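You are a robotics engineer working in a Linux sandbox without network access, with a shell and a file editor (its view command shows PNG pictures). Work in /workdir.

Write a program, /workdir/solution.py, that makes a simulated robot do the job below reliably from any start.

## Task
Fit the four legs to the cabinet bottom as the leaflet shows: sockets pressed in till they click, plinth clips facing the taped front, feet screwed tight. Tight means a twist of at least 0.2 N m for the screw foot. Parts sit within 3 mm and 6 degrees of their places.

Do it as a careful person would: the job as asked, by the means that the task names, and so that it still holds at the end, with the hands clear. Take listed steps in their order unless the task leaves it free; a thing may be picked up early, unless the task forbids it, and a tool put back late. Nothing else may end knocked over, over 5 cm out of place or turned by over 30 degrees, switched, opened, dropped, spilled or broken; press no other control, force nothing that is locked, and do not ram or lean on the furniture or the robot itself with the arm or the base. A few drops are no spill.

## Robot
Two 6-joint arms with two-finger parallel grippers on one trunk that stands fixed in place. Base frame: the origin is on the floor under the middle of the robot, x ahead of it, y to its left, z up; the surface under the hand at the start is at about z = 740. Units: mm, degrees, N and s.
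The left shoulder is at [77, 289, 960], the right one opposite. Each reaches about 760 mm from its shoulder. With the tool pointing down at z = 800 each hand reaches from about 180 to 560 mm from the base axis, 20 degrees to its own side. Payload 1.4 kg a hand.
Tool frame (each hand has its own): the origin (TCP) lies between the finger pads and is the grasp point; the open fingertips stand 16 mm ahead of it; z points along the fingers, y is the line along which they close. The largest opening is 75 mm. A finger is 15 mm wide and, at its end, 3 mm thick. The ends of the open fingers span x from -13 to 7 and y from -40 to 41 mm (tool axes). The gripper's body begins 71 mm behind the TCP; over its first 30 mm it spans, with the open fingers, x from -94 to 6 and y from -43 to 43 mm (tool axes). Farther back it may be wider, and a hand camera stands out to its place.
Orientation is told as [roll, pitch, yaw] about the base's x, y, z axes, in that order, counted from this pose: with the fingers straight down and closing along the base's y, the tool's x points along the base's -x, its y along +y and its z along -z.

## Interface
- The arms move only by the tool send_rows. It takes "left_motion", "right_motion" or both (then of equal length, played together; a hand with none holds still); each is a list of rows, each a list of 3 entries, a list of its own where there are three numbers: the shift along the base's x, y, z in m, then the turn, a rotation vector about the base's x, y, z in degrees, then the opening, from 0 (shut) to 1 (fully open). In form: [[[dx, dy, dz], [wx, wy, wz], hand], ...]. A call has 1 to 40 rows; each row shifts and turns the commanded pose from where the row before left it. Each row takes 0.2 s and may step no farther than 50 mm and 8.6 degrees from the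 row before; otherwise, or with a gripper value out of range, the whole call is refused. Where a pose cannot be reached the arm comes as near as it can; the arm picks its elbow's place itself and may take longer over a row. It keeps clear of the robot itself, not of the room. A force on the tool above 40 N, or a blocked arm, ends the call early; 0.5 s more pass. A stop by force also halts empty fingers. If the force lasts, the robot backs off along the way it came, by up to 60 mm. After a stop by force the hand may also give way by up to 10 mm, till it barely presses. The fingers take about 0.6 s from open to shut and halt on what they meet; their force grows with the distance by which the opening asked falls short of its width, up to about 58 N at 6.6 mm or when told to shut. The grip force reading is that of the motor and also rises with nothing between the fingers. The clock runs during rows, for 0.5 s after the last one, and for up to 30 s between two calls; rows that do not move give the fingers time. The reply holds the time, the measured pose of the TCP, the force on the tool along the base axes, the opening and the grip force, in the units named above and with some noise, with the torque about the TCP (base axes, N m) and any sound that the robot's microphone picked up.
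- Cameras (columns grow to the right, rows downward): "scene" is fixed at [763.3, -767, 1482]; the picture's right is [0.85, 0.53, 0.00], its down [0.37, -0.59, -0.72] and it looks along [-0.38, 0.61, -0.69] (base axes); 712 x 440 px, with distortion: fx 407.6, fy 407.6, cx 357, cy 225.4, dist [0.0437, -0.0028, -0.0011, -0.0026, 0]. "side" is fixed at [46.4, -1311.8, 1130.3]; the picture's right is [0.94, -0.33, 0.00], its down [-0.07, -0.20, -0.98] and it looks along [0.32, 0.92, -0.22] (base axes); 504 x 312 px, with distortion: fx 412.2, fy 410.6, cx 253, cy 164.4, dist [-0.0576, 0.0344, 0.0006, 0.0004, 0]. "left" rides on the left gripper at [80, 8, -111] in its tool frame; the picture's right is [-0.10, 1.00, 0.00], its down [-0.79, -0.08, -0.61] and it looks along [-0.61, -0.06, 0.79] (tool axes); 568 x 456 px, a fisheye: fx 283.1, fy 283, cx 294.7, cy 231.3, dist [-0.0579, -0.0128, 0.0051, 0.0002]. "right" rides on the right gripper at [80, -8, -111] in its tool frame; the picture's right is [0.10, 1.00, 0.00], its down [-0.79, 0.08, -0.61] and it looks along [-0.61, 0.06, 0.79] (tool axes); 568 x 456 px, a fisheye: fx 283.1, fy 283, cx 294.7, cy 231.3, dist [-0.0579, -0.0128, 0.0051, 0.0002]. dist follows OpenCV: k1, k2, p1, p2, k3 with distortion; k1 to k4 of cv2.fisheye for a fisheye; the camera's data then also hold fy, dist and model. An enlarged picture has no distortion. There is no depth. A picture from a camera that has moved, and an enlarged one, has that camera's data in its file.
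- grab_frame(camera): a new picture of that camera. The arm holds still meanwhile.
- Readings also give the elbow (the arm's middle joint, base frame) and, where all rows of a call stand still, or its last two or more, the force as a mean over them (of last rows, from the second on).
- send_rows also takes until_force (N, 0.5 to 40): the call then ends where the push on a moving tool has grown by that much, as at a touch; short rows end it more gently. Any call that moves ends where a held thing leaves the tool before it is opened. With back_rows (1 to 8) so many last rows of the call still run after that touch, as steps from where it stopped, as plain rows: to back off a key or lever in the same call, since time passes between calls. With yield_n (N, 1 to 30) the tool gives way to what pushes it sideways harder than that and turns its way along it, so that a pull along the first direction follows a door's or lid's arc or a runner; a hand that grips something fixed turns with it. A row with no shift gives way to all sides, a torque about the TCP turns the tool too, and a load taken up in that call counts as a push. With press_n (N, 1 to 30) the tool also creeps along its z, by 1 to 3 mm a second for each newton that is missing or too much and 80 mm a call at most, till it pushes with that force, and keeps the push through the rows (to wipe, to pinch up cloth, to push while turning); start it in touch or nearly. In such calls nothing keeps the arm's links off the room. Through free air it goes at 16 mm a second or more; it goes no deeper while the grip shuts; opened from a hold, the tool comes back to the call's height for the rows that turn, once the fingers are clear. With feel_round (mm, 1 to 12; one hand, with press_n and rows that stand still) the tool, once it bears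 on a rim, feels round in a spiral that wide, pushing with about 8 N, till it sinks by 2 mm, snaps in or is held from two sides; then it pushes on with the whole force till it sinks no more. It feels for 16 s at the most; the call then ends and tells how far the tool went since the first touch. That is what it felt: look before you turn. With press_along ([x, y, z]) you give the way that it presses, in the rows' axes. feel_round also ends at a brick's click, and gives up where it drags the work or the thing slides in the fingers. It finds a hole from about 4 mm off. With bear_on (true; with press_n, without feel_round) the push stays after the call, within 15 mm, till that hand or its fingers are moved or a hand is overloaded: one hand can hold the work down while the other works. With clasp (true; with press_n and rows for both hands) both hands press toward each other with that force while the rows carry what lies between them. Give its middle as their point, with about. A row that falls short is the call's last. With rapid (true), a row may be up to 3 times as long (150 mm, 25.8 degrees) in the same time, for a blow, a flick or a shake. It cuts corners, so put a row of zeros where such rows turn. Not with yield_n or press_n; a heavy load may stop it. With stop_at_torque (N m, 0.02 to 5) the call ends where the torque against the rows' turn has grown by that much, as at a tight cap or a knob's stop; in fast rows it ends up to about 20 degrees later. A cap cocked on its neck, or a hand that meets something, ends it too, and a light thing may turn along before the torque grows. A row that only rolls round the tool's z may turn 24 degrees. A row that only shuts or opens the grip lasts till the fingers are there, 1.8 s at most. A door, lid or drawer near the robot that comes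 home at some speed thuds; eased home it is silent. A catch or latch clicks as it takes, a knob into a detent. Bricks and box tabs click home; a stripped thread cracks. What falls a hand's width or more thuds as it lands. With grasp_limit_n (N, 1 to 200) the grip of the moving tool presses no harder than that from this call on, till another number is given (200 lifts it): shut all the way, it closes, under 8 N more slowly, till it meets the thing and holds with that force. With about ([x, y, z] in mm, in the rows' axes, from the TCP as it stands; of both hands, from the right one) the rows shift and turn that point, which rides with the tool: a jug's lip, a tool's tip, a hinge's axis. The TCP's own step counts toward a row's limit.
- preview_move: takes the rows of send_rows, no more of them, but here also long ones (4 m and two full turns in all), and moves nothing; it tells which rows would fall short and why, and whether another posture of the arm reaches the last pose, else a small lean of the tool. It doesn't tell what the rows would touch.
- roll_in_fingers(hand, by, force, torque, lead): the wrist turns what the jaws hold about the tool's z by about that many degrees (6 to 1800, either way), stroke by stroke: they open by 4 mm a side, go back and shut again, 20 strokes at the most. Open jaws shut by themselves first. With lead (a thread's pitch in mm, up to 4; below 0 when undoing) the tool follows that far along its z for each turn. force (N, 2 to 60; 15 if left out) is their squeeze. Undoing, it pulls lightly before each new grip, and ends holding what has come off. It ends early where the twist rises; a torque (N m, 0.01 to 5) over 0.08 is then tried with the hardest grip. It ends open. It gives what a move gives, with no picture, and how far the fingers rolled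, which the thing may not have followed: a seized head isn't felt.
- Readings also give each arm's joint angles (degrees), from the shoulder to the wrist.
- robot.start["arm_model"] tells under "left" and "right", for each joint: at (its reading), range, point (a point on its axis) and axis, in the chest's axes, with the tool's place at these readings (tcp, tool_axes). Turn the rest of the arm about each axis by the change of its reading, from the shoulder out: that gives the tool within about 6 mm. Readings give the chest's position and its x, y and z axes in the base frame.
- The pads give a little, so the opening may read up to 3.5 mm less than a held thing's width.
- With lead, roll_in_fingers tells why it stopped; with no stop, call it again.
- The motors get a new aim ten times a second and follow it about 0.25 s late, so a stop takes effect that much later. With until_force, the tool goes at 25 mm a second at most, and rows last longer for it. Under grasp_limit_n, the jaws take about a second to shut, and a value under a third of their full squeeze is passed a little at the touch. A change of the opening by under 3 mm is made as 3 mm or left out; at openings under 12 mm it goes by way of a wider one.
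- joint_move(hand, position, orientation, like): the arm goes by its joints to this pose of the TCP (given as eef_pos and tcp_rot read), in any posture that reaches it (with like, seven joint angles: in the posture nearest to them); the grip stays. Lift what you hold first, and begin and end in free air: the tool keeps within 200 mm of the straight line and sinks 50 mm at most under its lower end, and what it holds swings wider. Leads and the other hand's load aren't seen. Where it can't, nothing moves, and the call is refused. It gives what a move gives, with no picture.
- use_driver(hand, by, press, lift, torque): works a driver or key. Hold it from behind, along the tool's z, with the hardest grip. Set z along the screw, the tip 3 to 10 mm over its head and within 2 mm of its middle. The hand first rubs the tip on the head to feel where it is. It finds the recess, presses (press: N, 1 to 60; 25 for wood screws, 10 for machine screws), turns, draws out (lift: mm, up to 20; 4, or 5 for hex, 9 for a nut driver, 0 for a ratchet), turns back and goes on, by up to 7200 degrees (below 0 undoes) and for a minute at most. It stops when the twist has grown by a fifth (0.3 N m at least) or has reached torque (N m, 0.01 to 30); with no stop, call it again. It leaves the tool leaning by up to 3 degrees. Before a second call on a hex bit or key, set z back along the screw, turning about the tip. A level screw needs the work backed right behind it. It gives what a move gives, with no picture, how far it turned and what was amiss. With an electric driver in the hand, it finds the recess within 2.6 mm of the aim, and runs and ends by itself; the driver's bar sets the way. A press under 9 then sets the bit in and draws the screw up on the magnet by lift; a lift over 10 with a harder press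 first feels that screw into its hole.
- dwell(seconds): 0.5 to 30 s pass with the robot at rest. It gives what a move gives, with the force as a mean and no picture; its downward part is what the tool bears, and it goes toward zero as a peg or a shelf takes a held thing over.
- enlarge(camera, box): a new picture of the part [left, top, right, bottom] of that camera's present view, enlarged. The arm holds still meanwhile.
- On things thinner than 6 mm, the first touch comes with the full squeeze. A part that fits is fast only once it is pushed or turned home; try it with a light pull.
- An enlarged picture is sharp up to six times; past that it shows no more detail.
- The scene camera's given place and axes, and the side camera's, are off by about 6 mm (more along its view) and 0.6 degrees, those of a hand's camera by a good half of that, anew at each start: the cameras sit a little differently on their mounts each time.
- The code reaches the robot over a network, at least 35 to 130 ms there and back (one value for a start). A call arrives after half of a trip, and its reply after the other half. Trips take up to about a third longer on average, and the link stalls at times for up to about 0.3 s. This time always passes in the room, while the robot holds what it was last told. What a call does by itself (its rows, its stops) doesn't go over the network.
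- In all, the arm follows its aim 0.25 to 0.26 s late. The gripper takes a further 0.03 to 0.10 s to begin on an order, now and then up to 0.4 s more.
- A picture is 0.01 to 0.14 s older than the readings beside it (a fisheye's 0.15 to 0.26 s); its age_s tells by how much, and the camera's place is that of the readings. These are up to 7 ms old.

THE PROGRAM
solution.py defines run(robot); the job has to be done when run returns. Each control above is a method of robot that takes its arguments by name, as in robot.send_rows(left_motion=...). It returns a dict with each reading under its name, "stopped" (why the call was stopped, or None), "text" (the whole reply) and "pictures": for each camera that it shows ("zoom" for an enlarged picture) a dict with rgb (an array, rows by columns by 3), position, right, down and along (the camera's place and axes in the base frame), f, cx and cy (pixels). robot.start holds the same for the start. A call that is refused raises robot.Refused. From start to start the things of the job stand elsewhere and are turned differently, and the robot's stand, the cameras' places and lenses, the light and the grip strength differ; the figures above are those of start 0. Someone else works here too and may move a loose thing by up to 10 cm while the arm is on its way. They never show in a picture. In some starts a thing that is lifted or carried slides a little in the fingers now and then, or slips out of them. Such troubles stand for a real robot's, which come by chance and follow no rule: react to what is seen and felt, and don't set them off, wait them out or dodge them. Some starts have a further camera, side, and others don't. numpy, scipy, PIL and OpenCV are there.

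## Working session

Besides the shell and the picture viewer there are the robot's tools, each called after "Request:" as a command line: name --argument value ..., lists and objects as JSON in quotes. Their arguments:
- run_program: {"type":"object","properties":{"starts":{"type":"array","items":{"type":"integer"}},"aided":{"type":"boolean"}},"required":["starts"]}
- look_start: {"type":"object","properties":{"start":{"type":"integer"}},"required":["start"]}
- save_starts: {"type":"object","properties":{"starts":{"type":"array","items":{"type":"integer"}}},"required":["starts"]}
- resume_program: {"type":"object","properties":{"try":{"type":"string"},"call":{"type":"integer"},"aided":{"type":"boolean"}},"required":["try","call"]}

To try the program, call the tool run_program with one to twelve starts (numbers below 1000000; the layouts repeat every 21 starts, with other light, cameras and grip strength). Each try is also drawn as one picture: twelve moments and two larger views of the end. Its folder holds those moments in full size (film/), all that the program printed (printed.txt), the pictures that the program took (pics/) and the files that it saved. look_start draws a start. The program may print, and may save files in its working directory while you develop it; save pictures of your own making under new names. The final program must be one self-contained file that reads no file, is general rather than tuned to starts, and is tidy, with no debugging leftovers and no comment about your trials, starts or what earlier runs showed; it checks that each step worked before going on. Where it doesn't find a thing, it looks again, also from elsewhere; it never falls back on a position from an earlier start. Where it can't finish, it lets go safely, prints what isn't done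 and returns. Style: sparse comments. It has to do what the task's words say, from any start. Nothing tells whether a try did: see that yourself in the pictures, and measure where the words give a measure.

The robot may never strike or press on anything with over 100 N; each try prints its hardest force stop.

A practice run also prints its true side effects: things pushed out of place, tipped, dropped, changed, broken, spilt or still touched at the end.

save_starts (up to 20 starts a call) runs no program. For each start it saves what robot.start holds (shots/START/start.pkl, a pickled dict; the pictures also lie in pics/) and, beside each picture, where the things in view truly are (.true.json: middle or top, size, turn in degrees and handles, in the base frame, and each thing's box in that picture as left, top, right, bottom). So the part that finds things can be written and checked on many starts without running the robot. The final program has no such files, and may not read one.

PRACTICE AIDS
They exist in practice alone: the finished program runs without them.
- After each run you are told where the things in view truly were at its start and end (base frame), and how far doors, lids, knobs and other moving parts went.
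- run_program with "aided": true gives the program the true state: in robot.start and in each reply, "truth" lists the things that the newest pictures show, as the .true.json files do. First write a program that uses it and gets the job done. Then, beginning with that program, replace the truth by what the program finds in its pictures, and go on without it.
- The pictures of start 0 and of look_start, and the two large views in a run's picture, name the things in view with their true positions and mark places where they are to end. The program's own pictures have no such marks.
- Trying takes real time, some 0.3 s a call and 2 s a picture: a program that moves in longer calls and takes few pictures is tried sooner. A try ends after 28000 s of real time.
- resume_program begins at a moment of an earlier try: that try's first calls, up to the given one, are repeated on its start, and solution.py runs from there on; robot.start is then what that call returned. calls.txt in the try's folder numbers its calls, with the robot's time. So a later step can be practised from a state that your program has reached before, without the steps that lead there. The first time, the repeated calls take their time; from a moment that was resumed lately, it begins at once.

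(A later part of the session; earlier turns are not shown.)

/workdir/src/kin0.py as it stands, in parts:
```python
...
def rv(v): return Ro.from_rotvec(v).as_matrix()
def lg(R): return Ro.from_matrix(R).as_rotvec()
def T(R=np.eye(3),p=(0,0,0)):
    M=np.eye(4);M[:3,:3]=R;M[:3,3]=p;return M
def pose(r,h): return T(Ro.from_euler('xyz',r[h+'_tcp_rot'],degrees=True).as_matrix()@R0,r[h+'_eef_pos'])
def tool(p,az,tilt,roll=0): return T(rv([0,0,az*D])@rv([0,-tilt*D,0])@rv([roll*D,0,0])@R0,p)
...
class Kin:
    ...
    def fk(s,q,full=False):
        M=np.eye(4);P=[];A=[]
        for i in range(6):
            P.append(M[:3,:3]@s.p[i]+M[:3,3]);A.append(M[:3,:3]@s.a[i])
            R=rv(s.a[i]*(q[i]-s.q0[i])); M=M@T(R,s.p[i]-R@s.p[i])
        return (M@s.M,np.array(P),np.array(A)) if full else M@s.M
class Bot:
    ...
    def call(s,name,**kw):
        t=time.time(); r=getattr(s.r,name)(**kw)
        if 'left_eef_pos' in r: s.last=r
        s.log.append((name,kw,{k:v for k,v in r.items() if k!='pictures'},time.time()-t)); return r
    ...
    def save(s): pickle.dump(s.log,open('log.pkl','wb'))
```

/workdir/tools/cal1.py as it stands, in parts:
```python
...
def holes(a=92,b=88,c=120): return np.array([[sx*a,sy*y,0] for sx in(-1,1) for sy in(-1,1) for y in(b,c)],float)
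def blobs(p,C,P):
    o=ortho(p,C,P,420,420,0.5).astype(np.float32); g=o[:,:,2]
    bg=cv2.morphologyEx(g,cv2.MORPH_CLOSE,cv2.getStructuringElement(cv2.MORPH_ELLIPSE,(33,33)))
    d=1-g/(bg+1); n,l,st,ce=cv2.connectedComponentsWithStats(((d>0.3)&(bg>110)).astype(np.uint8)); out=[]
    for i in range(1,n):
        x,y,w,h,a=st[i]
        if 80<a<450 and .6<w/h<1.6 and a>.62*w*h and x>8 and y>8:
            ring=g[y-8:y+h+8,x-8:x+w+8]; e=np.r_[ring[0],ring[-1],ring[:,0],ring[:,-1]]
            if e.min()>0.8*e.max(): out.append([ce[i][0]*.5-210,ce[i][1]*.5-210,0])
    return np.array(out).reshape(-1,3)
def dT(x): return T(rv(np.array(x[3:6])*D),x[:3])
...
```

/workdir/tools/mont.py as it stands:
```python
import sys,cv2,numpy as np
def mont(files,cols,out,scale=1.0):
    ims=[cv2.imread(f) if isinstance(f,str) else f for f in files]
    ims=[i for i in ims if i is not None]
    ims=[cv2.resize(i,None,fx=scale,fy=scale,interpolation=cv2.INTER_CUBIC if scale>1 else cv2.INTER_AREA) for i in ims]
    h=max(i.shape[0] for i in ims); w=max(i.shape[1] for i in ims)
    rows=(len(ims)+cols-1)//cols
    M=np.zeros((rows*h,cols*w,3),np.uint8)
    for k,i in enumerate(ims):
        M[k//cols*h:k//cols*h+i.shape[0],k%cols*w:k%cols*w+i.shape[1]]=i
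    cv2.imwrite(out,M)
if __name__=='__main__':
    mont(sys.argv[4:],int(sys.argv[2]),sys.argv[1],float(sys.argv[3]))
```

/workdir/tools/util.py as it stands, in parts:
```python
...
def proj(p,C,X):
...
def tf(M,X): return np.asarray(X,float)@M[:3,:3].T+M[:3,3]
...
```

```bash
cd /workdir; sed -i 's/(bg>110)/(bg>70)/' tools/cal1.py; python3 tools/cal1.py | grep rms; cat > tools/cal2.py <<'E'
import sys; sys.path.insert(0,'tools')
from cal1 import *
for s in (0,10):
  o,P=pickle.load(open(f'v/cal{s}.pkl','rb')); am=pickle.load(open(f'shots/{s}/start.pkl','rb'))['arm_model']
  H=holes(92,87.5,119.5)
  for h in('left','right'):
    K=Kin(am[h]); V=[v for v in o if v['h']==h]
    if len(V)<8: continue
    for v in V:
        F,Pj,A=K.fk(v['q'],True); v['F']=F; v['Pj']=Pj; v['A']=A
        m=[(1.4,(Pj[1]+Pj[2])/2),(1.0,(Pj[2]+Pj[3])/2),(0.45,Pj[3]),(0.4,Pj[4]),(0.9,tf(F,[-30,0,-110]))]
        v['tau']=np.array([sum(A[j]@np.cross((c-Pj[j])/1000,[0,0,-9.81*w]) for w,c in m[max(0,j-1):]) for j in range(6)])
        v['dir']=np.sign(v['q']-v['qp'])
    def model(v,x,mode):
        dq=x[:6].copy()
        if 'g' in mode: dq=dq+x[15:21]*v['tau']
        if 'b' in mode: dq=dq+x[21:27]*v['dir']
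        if 's' in mode: dq=dq+x[27:33]*(v['q']-K.q0)
        if 't' in mode: dq=dq+x[33:39]*np.tanh(v['tau']/.1)
        Mt=K.fk(v['q']+dq*D)@np.linalg.inv(v['F'])@v['M']
        return Mt@np.linalg.inv(v['M'])@v['C']@dT(x[6:12])
    for mode in ('','g','gb','gs','gbs','gbt'):
        def res(x):
            PP=P@dT([x[12],x[13],0,0,0,x[14]])
            return np.concatenate([(proj(v['p'],model(v,x,mode),tf(PP,H[v['ok']]))-v['uv']).ravel() for v in V]+[x[:6]*.03,x[6:9]*.05,x[9:12]*.4,x[12:15]*.5,x[15:]*.1])
        f=least_squares(res,np.zeros(39),loss='soft_l1',f_scale=.5,max_nfev=15); x=f.x
        print(s,h,mode,'med %.2f p90 %.2f'%tuple(np.percentile(abs(f.fun[:-39]),[50,90])),'off',x[:6],'cam',x[6:12],'P',x[12:15],*[(k,x[a:a+6].round(2).tolist()) for k,a in (('g',15),('b',21),('s',27),('t',33)) if k in mode])
  print(np.array([v['tau'] for v in V[:4]]))
E
python3 tools/cal2.py
```

```text
39 [ 87.45 119.12] rms 1.040019086286963
10 [ 87.68 119.43] rms 0.13009055034765385
0 left  med 0.53 p90 1.42 off [-0.54  0.53 -0.96 -0.54 -1.64  2.72] cam [ -2.55  -2.31 -10.86  -0.69  -0.03   0.22] P [-4.81  0.89  0.4 ]
0 left g med 0.42 p90 1.37 off [-0.64 -3.46  2.63 -1.27 -1.89  2.59] cam [-2.9  -5.35 -3.06  0.    0.02  0.34] P [-2.51  0.8   0.31] ('g', [-0.0, 0.17, -0.32, 1.42, 2.31, -3.25])
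0 left gb med 0.30 p90 0.70 off [-0.82 -1.68  0.75 -1.32 -2.09  2.35] cam [-4.57 -3.3  -6.61 -0.2   0.41  0.24] P [-5.41  0.94  0.5 ] ('g', [0.0, 0.11, -0.12, 0.74, 2.16, -1.05]) ('b', [-0.15, -0.02, 0.03, 0.03, -0.05, 0.03])
0 left gs med 0.40 p90 1.18 off [-0.59 -0.05  1.7  -2.05 -1.85  3.01] cam [-2.28 -4.   -3.99 -0.09 -0.25  0.7 ] P [-1.49  0.84  0.25] ('g', [-0.0, -0.25, 0.02, 0.98, 1.58, -1.98]) ('s', [-0.07, 2.5, -0.61, -0.39, -0.3, -0.08])
0 left gbs med 0.26 p90 0.61 off [-0.54  0.54  0.42 -1.94 -1.91  2.36] cam [-3.8  -2.57 -5.99 -0.36  0.25  0.14] P [-2.24  0.96  0.23] ('g', [-0.0, -0.25, 0.2, 0.5, -0.09, 0.15]) ('b', [-0.14, -0.05, 0.01, 0.03, -0.05, 0.03]) ('s', [0.21, 2.52, -0.48, -0.22, -1.16, -0.04])
0 left gbt med 0.28 p90 0.68 off [-0.77 -1.55  0.75 -1.43 -1.95  2.57] cam [-3.68 -3.11 -6.28 -0.14  0.15  0.32] P [-5.56  0.9   0.44] ('g', [-0.0, 0.1, -0.13, 0.56, -1.75, 0.05]) ('b', [-0.14, -0.01, 0.03, 0.02, -0.06, 0.02]) ('t', [-0.0, -0.14, 0.07, 0.16, 0.45, -0.11])
0 right  med 0.51 p90 1.50 off [ 0.02  1.26 -0.02  1.33  1.16  4.54] cam [  0.51   3.56 -13.94  -0.59  -0.3   -0.18] P [ 6.5   1.71 -0.35]
0 right g med 0.47 p90 1.40 off [-0.38 -1.49  3.63  0.86  1.04  4.27] cam [ 1.84 -0.87 -8.22 -0.36 -0.59 -0.02] P [ 6.19  5.05 -0.76] ('g', [0.0, 0.09, -0.42, 1.26, 3.12, -0.71])
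0 right gb med 0.37 p90 1.13 off [ 0.43 -1.41  3.18  0.79  1.    4.3 ] cam [ 1.05 -0.28 -9.42 -0.46 -0.24 -0.31] P [11.37 -0.19  0.38] ('g', [-0.0, 0.11, -0.34, 0.99, 1.97, -2.42]) ('b', [-0.1, -0.04, 0.02, 0.08, -0.05, -0.02])
0 right gs med 0.42 p90 1.15 off [ 0.64  1.78  2.6  -1.49  1.07  4.78] cam [  1.52  10.02 -17.43   0.07  -0.39  -0.51] P [ 2.59  1.2  -0.66] ('g', [-0.0, -0.13, -0.04, 0.69, 2.44, -3.01]) ('s', [-0.77, 0.78, -0.07, 1.29, 1.64, -0.1])
0 right gbs med 0.32 p90 1.06 off [ 0.58  3.18 -0.52 -0.97  1.04  4.44] cam [  1.5    9.71 -17.46  -0.15  -0.3   -0.5 ] P [ 1.56  0.83 -0.46] ('g', [-0.0, -0.26, 0.37, 0.02, 0.42, -3.65]) ('b', [-0.09, -0.04, 0.03, 0.1, -0.05, -0.01]) ('s', [-0.78, 1.73, -0.16, 0.96, 1.11, -0.0])
0 right gbt med 0.37 p90 1.03 off [ 0.14 -1.26  2.77  0.84  0.94  4.29] cam [ 1.46 -1.13 -8.94 -0.44 -0.24 -0.37] P [9.85 0.97 0.15] ('g', [-0.0, 0.1, -0.35, 0.81, 15.39, 0.02]) ('b', [-0.09, -0.04, 0.04, 0.05, -0.05, -0.0]) ('t', [-0.0, -0.1, 0.27, 0.13, -1.54, -0.14])
[[ 0.   12.09  5.62  0.12  0.08 -0.01]
 [ 0.    8.19  5.97  0.46 -0.05  0.  ]
 [ 0.   10.12  5.65  0.12 -0.01 -0.01]
 [ 0.   11.42  5.91  0.38  0.04 -0.01]]
10 left  med 0.46 p90 1.33 off [-0.46  0.4   1.37  2.9   0.31  0.79] cam [-0.87  4.73 -2.12 -0.71  0.15  0.92] P [ -3.23 -14.67   1.05]
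10 left g med 0.42 p90 1.20 off [-1.34 -1.09  1.16  2.43  0.15  0.28] cam [-0.07  5.82  2.11 -0.07  0.32  0.75] P [-7.03 -7.59  1.63] ('g', [-0.0, 0.07, 0.11, 0.69, -0.33, -0.92])
10 left gb med 0.28 p90 1.16 off [-1.42  2.23 -0.71  3.39 -0.02  0.81] cam [-0.82  2.57  1.96 -0.34  0.05  1.41] P [-2.59 -3.03  1.66] ('g', [-0.0, -0.09, -0.06, 0.92, -0.4, -0.08]) ('b', [-0.16, -0.06, -0.03, 0.05, -0.08, -0.0])
10 left gs med 0.48 p90 1.41 off [-1.52  1.24 -1.11  3.73 -0.18  0.84] cam [-0.7   3.22  1.66 -0.4   0.02  1.17] P [-1.03 -1.57  2.26] ('g', [-0.0, 0.17, -0.18, 0.71, 0.59, -0.4]) ('s', [-1.81, -1.92, 0.36, -0.04, 0.37, -0.32])
10 left gbs med 0.28 p90 0.96 off [-1.45  1.59 -0.87  3.98 -0.13  0.78] cam [-0.76  2.73  1.53 -0.6   0.09  1.3 ] P [-0.99 -1.45  1.73] ('g', [-0.0, 0.17, -0.27, 1.05, 0.64, -0.26]) ('b', [-0.11, 0.26, 0.13, 0.13, -0.08, -0.12]) ('s', [-1.39, -2.08, 0.47, 0.22, 0.63, 0.09])
10 left gbt med 0.32 p90 0.99 off [-1.17  0.6  -0.47  2.82  0.39  0.2 ] cam [-0.41  3.76  1.67 -0.57  0.2   0.88] P [-4.76 -5.06  1.22] ('g', [0.0, -0.05, 0.22, 0.23, -0.13, 0.01]) ('b', [-0.14, 0.04, 0.0, 0.1, -0.1, -0.03]) ('t', [0.0, 0.57, -0.45, 0.27, -0.12, 0.07])
[]
```

```bash
cd /workdir; cat > src/e2.py <<'E'
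def camT(p):
    R=np.array([p['right'],p['down'],p['along']]).T; u,_,vt=np.linalg.svd(R); return T(u@vt,p['position'])
def proj(p,C,X):
    X=(np.asarray(X,float)-C[:3,3])@C[:3,:3]
    f=np.array([p['f'],p.get('fy',p['f'])]); c=np.array([p['cx'],p['cy']])
    if p.get('model')=='fisheye':
        r=np.hypot(X[...,0],X[...,1])+1e-9; th=np.arctan2(r,X[...,2]); k=p['dist']; t2=th*th
        return X[...,:2]*(th*(1+t2*(k[0]+t2*(k[1]+t2*(k[2]+t2*k[3]))))/r)[...,None]*f+c
    return X[...,:2]/X[...,2:]*f+c
def run(robot):
    b=Bot(robot); st=robot.start
    X={h:np.linalg.inv(pose(st,h))@camT(st['pictures'][h]) for h in('left','right')}
    def zoom(c,P,rad):
        p=st['pictures'][c]; C=pose(b.last,c)@X[c] if c in X else camT(p)
        u=proj(p,C,P); s=rad/np.linalg.norm(np.array(P)-C[:3,3])*p['f']
        H,W=p['rgb'].shape[:2]
        box=[max(0,u[0]-s),max(0,u[1]-s),min(W,u[0]+s),min(H,u[1]+s)]
        try: b.call('enlarge',camera=c,box=[int(v) for v in box])
        except robot.Refused as e: print(e,box)
    def go(h,p,az,tilt,g=None): b.go(h,tool(p,az,tilt),hold=3,g=g)
    # hand shapes
    go('right',[380,-300,960],0,0)
    for az in (-18,72):
        go('right',[380,-300,960],az,0); zoom('side',[380,-300,1060],190); zoom('scene',[380,-300,1060],190)
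    go('right',[380,-300,960],-18,0,g=0); zoom('side',[380,-300,1000],80)
    for g in (0,0.25,0.5,0.75,1):
        go('right',[420,0,900],40,10,g=g); b.call('enlarge',camera='right',box=[170,130,420,380])
    # parts
    for P,rad,views in (([432,-347,797],70,[(0,10),(50,25),(-50,25)]),([504,-322,771],50,[(0,20),(30,40)]),([391,-449,764],50,[(0,10),(60,10),(-60,10)]),([639,-334,756],70,[(0,35),(35,45)])):
        for az,tilt in views:
            go('right',np.array(P)+[0,0,110 if P[2]<790 else 85],az,tilt); zoom('right',P,rad+15)
    go('right',[300,-400,1000],0,0)
    for P,rad,views in (([452,367,770],50,[(0,10),(50,25),(-50,25),(10,45)]),([373,258,759],45,[(0,-10),(60,20),(-70,20)])):
        for az,tilt in views:
            go('left',np.array(P)+[0,0,70],az,tilt); zoom('left',P,rad+15)
    go('left',[480,60,900],-30,20);go('left',[480,60,830],-30,20); zoom('left',[540,95,758],50)
    go('left',[480,-20,950],-20,35); b.call('enlarge',camera='left',box=[170,160,400,390])
    go('left',[480,-20,950],-35,35); b.call('enlarge',camera='left',box=[200,190,350,340])
    b.save()
E
cat src/kin0.py src/e2.py > solution.py
```

```text
(no output)
```

Request:
run_program --starts '[0]'

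```text
start 0: the program ran to its end; ended at 94 s after 61 calls; force stops 0; side effects: none; picture: runs/005_start0/film.png
truly, at the start (base frame, mm): bottom panel middle [453.0, 1.0, 749.0], turned 175.0 degrees; leg tube middle [432.0, -347.0, 797.0], turned -41.0 degrees; leg tube middle [278.0, -217.0, 788.0], turned -80.0 degrees; leg tube middle [639.0, -334.0, 756.0], turned -91.0 degrees; leg tube middle [651.0, -264.0, 756.0], turned 79.0 degrees; plinth clip middle [359.0, 352.0, 759.0], turned -81.0 degrees; plinth clip middle [373.0, 258.0, 759.0], turned -81.0 degrees; leg socket middle [549.0, 382.0, 770.0], turned -81.0 degrees; leg socket middle [564.0, 288.0, 770.0], turned -81.0 degrees; leg socket middle [452.0, 367.0, 770.0], turned -81.0 degrees; leg socket middle [461.0, 257.0, 770.0], turned 50.0 degrees; screw foot middle [306.0, -317.0, 771.0], turned 141.0 degrees; screw foot middle [391.0, -449.0, 764.0], turned -176.0 degrees; screw foot middle [504.0, -322.0, 771.0], turned 105.0 degrees; screw foot middle [526.0, -501.0, 762.0], turned -140.0 degrees; socket board middle [469.0, 309.0, 750.0], turned -81.0 degrees
truly, at the end (base frame, mm): bottom panel middle [453.0, 1.0, 749.0], turned 175.0 degrees; leg tube middle [432.0, -347.0, 797.0], turned -41.0 degrees; leg tube middle [278.0, -217.0, 788.0], turned -80.0 degrees; leg tube middle [639.0, -334.0, 756.0], turned -91.0 degrees; leg tube middle [651.0, -264.0, 756.0], turned 79.0 degrees; plinth clip middle [359.0, 352.0, 759.0], turned -81.0 degrees; plinth clip middle [373.0, 258.0, 759.0], turned -81.0 degrees; leg socket middle [549.0, 382.0, 770.0], turned -81.0 degrees; leg socket middle [564.0, 288.0, 770.0], turned -81.0 degrees; leg socket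 middle [452.0, 367.0, 770.0], turned -81.0 degrees; leg socket middle [461.0, 257.0, 770.0], turned 50.0 degrees; screw foot middle [306.0, -317.0, 771.0], turned 141.0 degrees; screw foot middle [391.0, -449.0, 764.0], turned -176.0 degrees; screw foot middle [504.0, -322.0, 771.0], turned 105.0 degrees; screw foot middle [526.0, -501.0, 762.0], turned -140.0 degrees; leg board middle [435.0, -310.0, 749.0], turned -90.0 degrees
```

```bash
cd /workdir; f=(runs/005_start0/pics/*zoom.png); echo ${#f[@]}; python3 tools/mont.py v/a.png 5 0.72 ${f[@]:0:10};  python3 tools/mont.py v/b.png 4 0.85 ${f[@]:10:12}; python3 tools/mont.py v/c.png 4 0.85 ${f[@]:22}
```

```text
30
```

View /workdir/v/a.png

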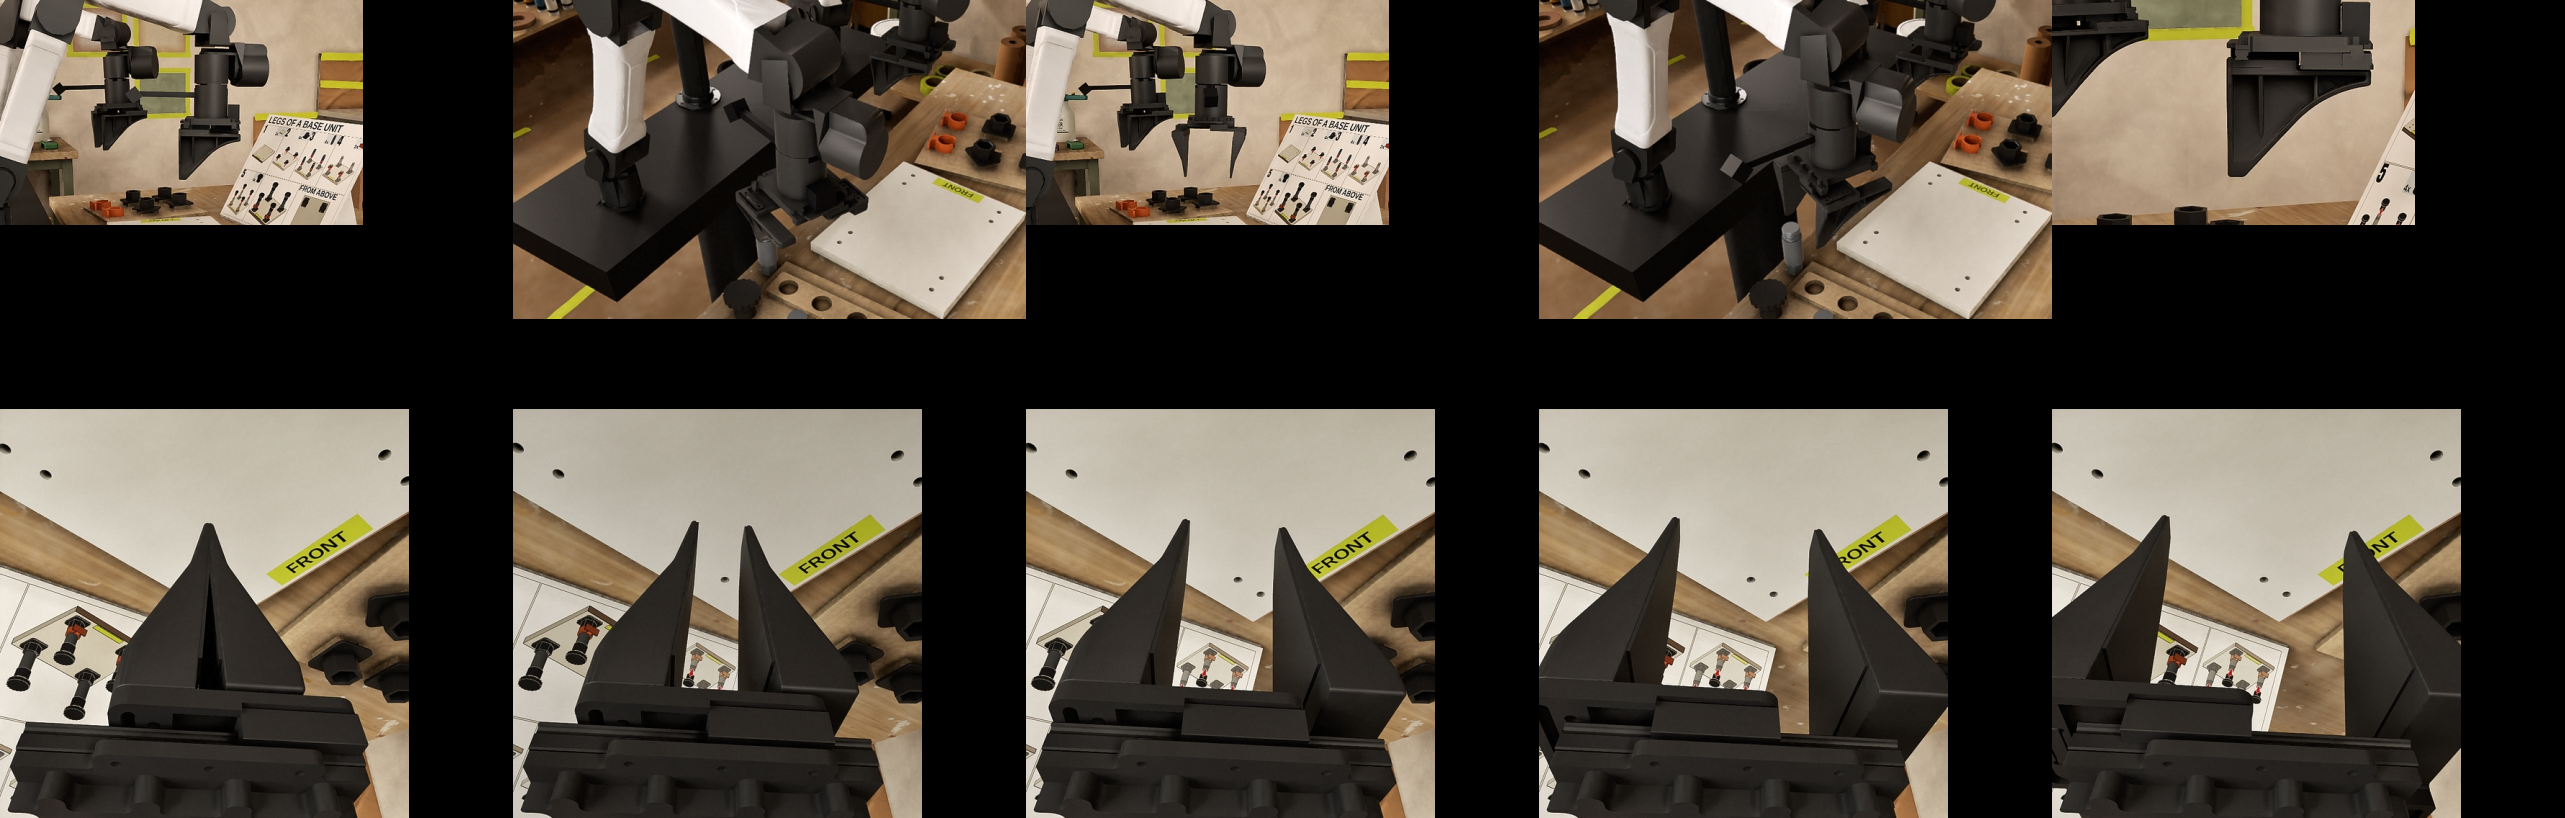

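View /workdir/v/b.png

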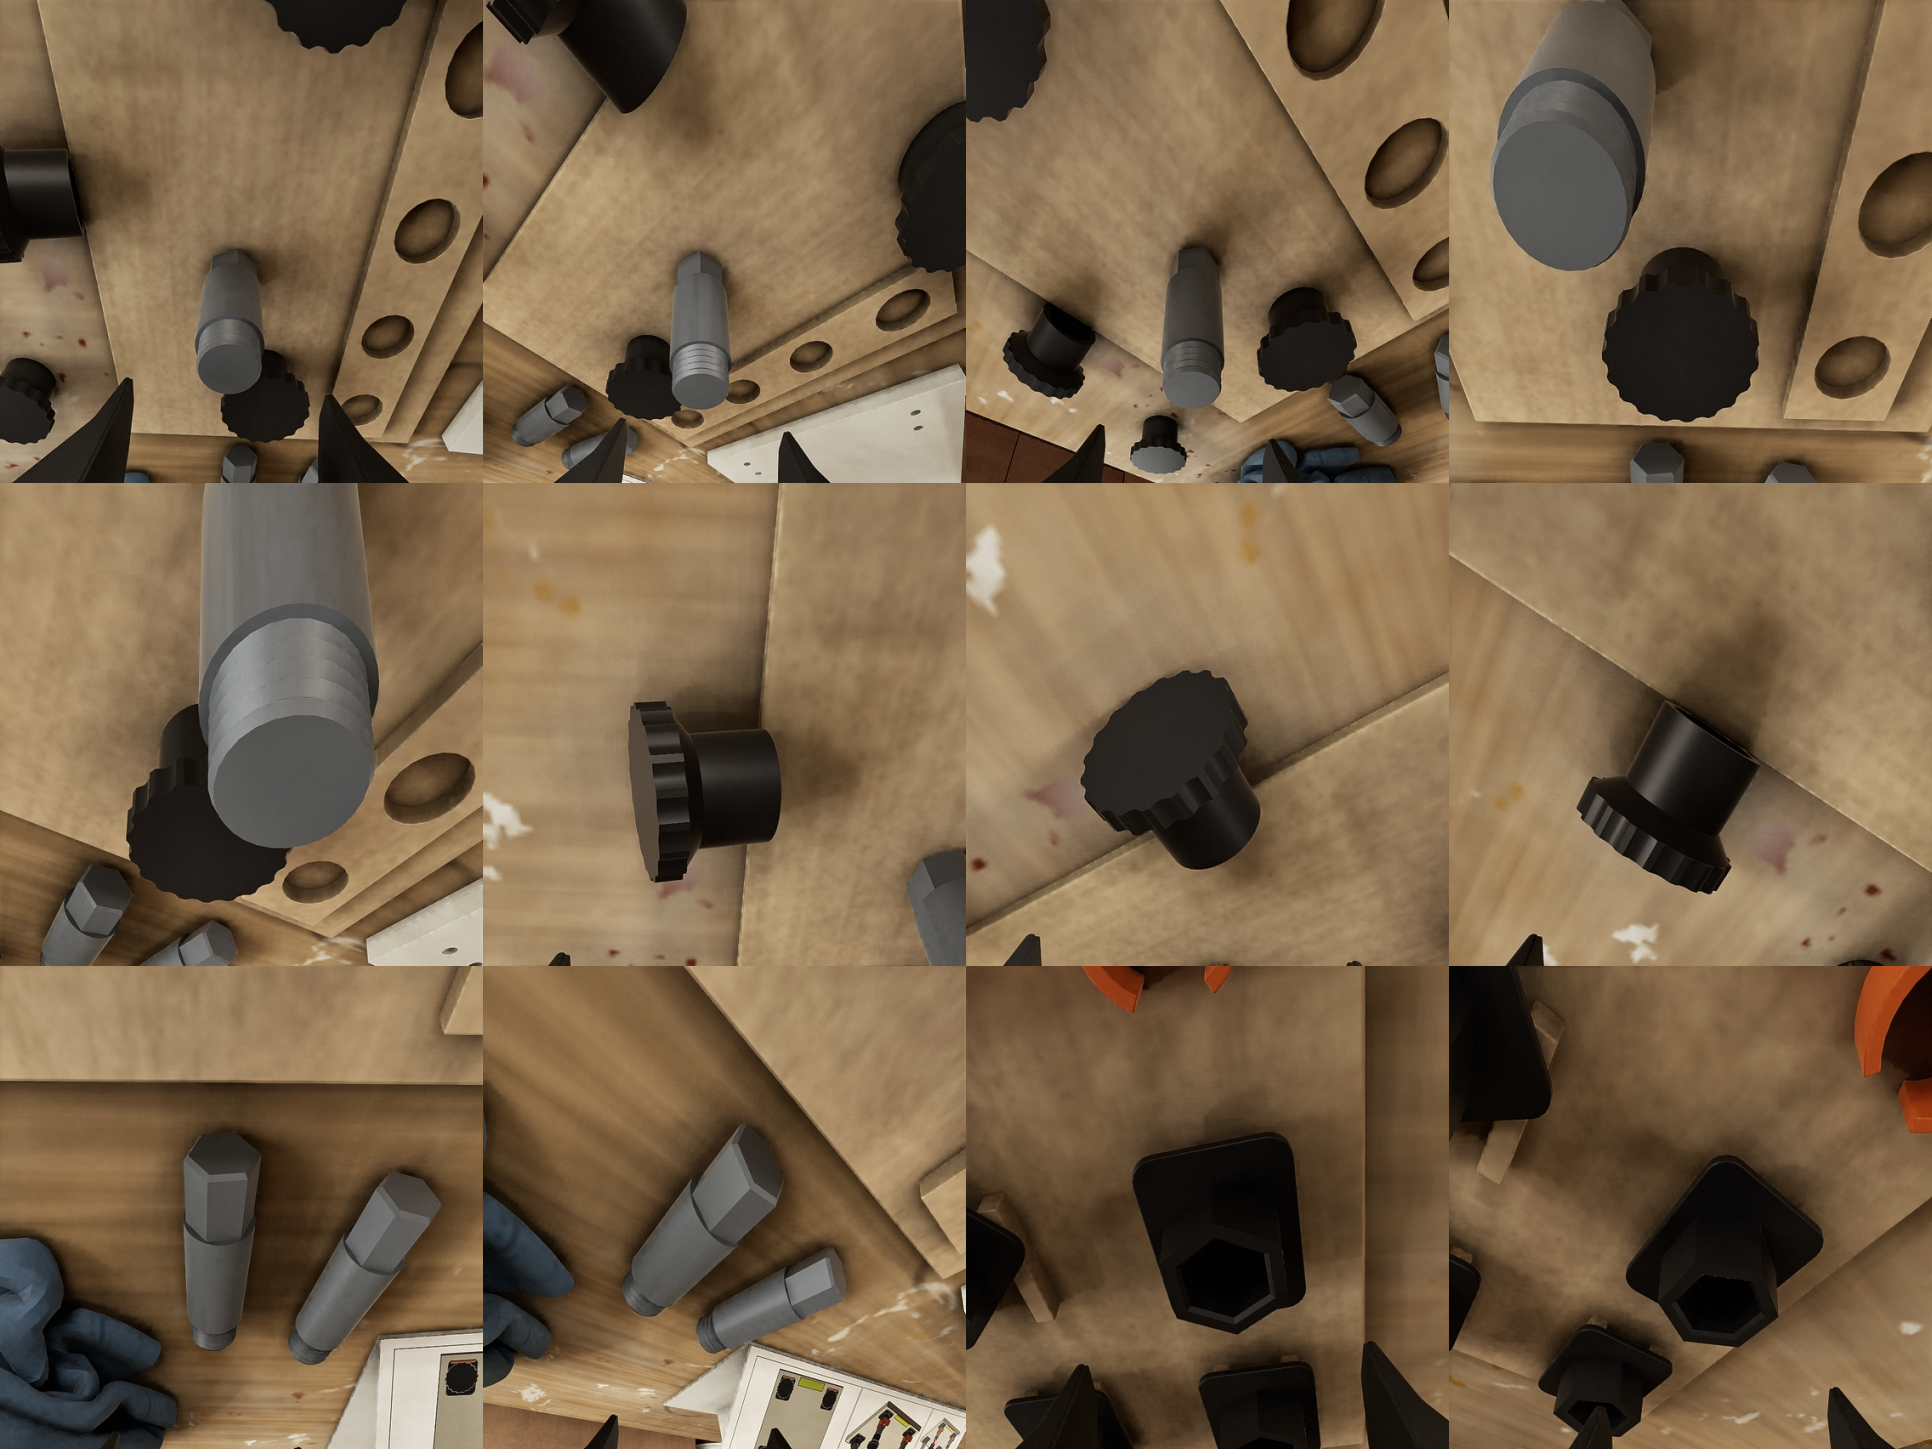

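View /workdir/v/c.png

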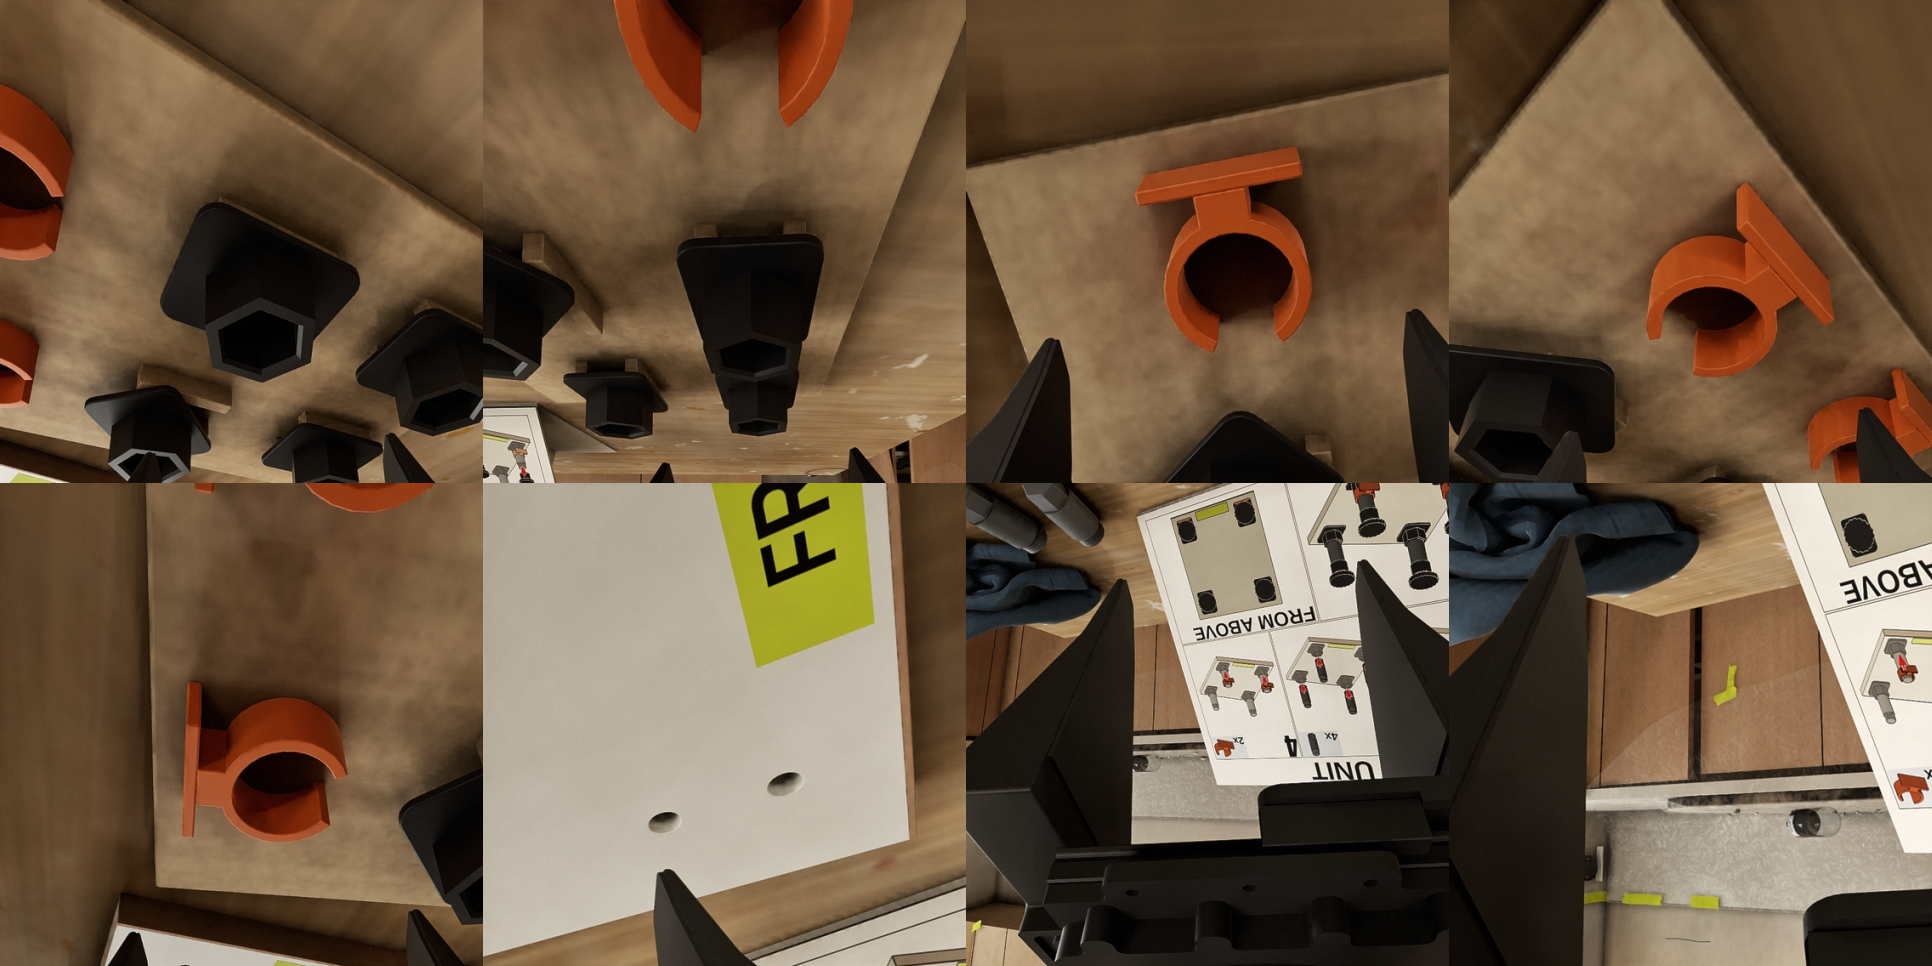

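```bash
cd /workdir
cat > tools/lag.py <<'E'
import sys; sys.path.insert(0,'tools')
from util import *
def ik(K,M,q):
    for _ in range(8):
        F,P,A=K.fk(q,True); e=np.r_[M[:3,3]-F[:3,3],200*lg(M[:3,:3]@F[:3,:3].T)]
        Jc=np.c_[np.cross(A,F[:3,3]-P),200*A].T; q=q+np.linalg.solve(Jc.T@Jc+1e-1*np.eye(6),Jc.T@e)
    return q
for run,s in (('004_start0',0),('004_start10',10)):
  st=pickle.load(open(f'shots/{s}/start.pkl','rb')); log=pickle.load(open(f'runs/{run}/log.pkl','rb'))
  for h in('left','right'):
    K=Kin(st['arm_model'][h]); C=pose(st,h); qc=ik(K,C,K.q0); q=qc.copy(); rows=[]
    for n,kw,r,_ in log:
        if h+'_motion' not in kw: continue
        prev=qc
        for d,w,g in kw[h+'_motion']:
            C=T(rv(np.array(w)*D)@C[:3,:3],C[:3,3]+np.array(d)*1000)
            if np.any(d): prev=qc; qc=ik(K,C,qc)
        q1=ik(K,pose(r,h),np.array(r[h+'_joint angles'])[J]*D)
        rows.append(np.r_[qc-q1,qc-prev,q1-q]/D); q=q1
    rows=np.array(rows)
    if h=='left' and s==0: print(np.c_[rows[:38,:6],rows[:38,12:]].round(2)[3:28])
    big=rows[-22:]; big=big[abs(big[:,:6]).max(1)<2]
    for j in range(6):
        a=big[big[:,6+j]>.15,j]; b=big[big[:,6+j]<-.15,j]; print(s,h,j,'up %.2f+-%.2f dn %.2f+-%.2f'%(a.mean(),a.std(),b.mean(),b.std()),end=' | ' if j%3!=2 else '\n')
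E
python3 tools/lag.py
```

```text
[[-0.22  0.6  -1.    0.49 -0.37 -0.28 -0.    0.03 -0.04  0.02 -0.   -0.  ]
 [-0.21  0.45 -0.53  0.27 -0.11 -0.18 -0.24  0.77 -1.51  0.72 -0.62 -0.38]
 [-0.37  0.23 -0.    0.06 -0.14 -0.06  0.18  0.05 -0.02 -0.02  0.29 -0.02]
 [-0.32  0.03 -0.12  0.08 -0.16 -0.11 -0.22 -0.01  0.63 -0.23 -0.02  0.17]
 [-0.13  0.31 -0.59  0.28 -0.01 -0.2  -0.24 -0.02  0.01  0.   -0.17  0.05]
 [-0.09  0.6  -0.98  0.48  0.   -0.16 -0.08 -0.02 -0.07 -0.01 -0.04 -0.07]
 [-0.12  0.57 -0.81  0.55 -0.02 -0.19 -0.01  0.3  -0.64  0.14  0.   -0.01]
 [-0.15  0.58 -0.77  0.59 -0.09 -0.3  -0.01  0.26 -0.51  0.15  0.05  0.07]
 [-0.1   0.41 -0.45  0.43 -0.06 -0.25 -0.09  0.43 -0.8   0.37 -0.05 -0.08]
 [-0.1   0.34 -0.41  0.47 -0.06 -0.26  0.04 -0.2   0.44 -0.24  0.02  0.04]
 [-0.2  -0.05 -0.22  0.17 -0.14 -0.26  0.14  0.12  0.29  0.1   0.1   0.04]
 [-0.06 -0.11 -0.4   0.2  -0.12 -0.23 -0.09 -0.21  0.65 -0.24 -0.    0.01]
 [-0.04 -0.22 -0.33  0.15 -0.1  -0.21  0.02 -0.16  0.4  -0.15  0.01  0.02]
 [-0.02 -0.12 -0.49  0.21 -0.05 -0.11  0.03 -0.37  0.62 -0.25 -0.04 -0.07]
 [-0.07 -0.22 -0.29  0.1  -0.12 -0.25 -0.05 -0.   -0.02  0.02  0.02  0.04]
 [-0.08 -0.29 -0.21  0.1  -0.03 -0.25 -0.1  -0.03  0.11 -0.08 -0.15 -0.09]
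 [-0.15 -0.18 -0.45  0.12 -0.16 -0.31 -0.04 -0.22  0.41 -0.09  0.08 -0.03]
 [-0.2  -0.31 -0.22  0.02 -0.23 -0.44 -0.06  0.03 -0.05  0.02  0.02  0.04]
 [-0.19 -0.37 -0.03 -0.1  -0.23 -0.43 -0.12 -0.03 -0.01  0.04 -0.06 -0.11]
 [-0.1  -0.27 -0.26  0.03 -0.13 -0.27  0.02 -0.    0.05 -0.05 -0.04 -0.07]
 [-0.04 -0.12 -0.39  0.11 -0.11 -0.22  0.05 -0.05 -0.04 -0.01  0.03  0.04]
 [ 0.02 -0.04 -0.6   0.24 -0.08 -0.16  0.05  0.02  0.03 -0.05  0.02  0.04]
 [ 0.02 -0.07 -0.4   0.17 -0.03 -0.08  0.11  0.13 -0.38  0.15  0.01  0.01]
 [ 0.07  0.05 -0.44  0.18 -0.01 -0.03  0.06 -0.02 -0.14  0.06  0.03  0.05]
 [ 0.08  0.13 -0.64  0.51 -0.01 -0.02 -0.01 -0.1   0.01 -0.11  0.   -0.01]]
0 left 0 up 0.20+-0.00 dn nan+-nan | 0 left 1 up nan+-nan dn -0.18+-0.00 | 0 left 2 up 0.05+-0.00 dn nan+-nan
0 left 3 up nan+-nan dn -0.03+-0.00 | 0 left 4 up 0.56+-0.00 dn nan+-nan | 0 left 5 up 0.23+-0.00 dn nan+-nan
0 right 0 up 0.04+-0.02 dn -0.36+-0.07 | 0 right 1 up -0.10+-0.24 dn -0.64+-0.08 | 0 right 2 up 0.53+-0.11 dn -0.01+-0.00
0 right 3 up 0.42+-0.00 dn -0.46+-0.25 | 0 right 4 up 0.23+-0.10 dn -0.24+-0.00 | 0 right 5 up 0.08+-0.08 dn -0.38+-0.00
10 left 0 up 0.17+-0.00 dn nan+-nan | 10 left 1 up nan+-nan dn -0.22+-0.00 | 10 left 2 up 0.01+-0.00 dn nan+-nan
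10 left 3 up nan+-nan dn -0.27+-0.00 | 10 left 4 up 0.21+-0.00 dn nan+-nan | 10 left 5 up 0.03+-0.00 dn nan+-nan
10 right 0 up 0.15+-0.09 dn -0.12+-0.10 | 10 right 1 up 0.24+-0.10 dn -0.33+-0.28 | 10 right 2 up 0.36+-0.20 dn -0.21+-0.00
10 right 3 up 0.42+-0.00 dn -0.22+-0.31 | 10 right 4 up 0.27+-0.10 dn -0.19+-0.00 | 10 right 5 up 0.37+-0.12 dn -0.16+-0.00/workdir/tools/lag.py:24: RuntimeWarning: Mean of empty slice.
  a=big[big[:,6+j]>.15,j]; b=big[big[:,6+j]<-.15,j]; print(s,h,j,'up %.2f+-%.2f dn %.2f+-%.2f'%(a.mean(),a.std(),b.mean(),b.std()),end=' | ' if j%3!=2 else '\n')
numpy/_core/_methods.py:144: RuntimeWarning: invalid value encountered in scalar divide
  ret = ret.dtype.type(ret / rcount)
numpy/_core/_methods.py:222: RuntimeWarning: Degrees of freedom <= 0 for slice
  ret = _var(a, axis=axis, dtype=dtype, out=out, ddof=ddof,
numpy/_core/_methods.py:180: RuntimeWarning: invalid value encountered in divide
  arrmean = um.true_divide(arrmean, div, out=arrmean,
numpy/_core/_methods.py:214: RuntimeWarning: invalid value encountered in scalar divide
  ret = ret.dtype.type(ret / rcount)
```

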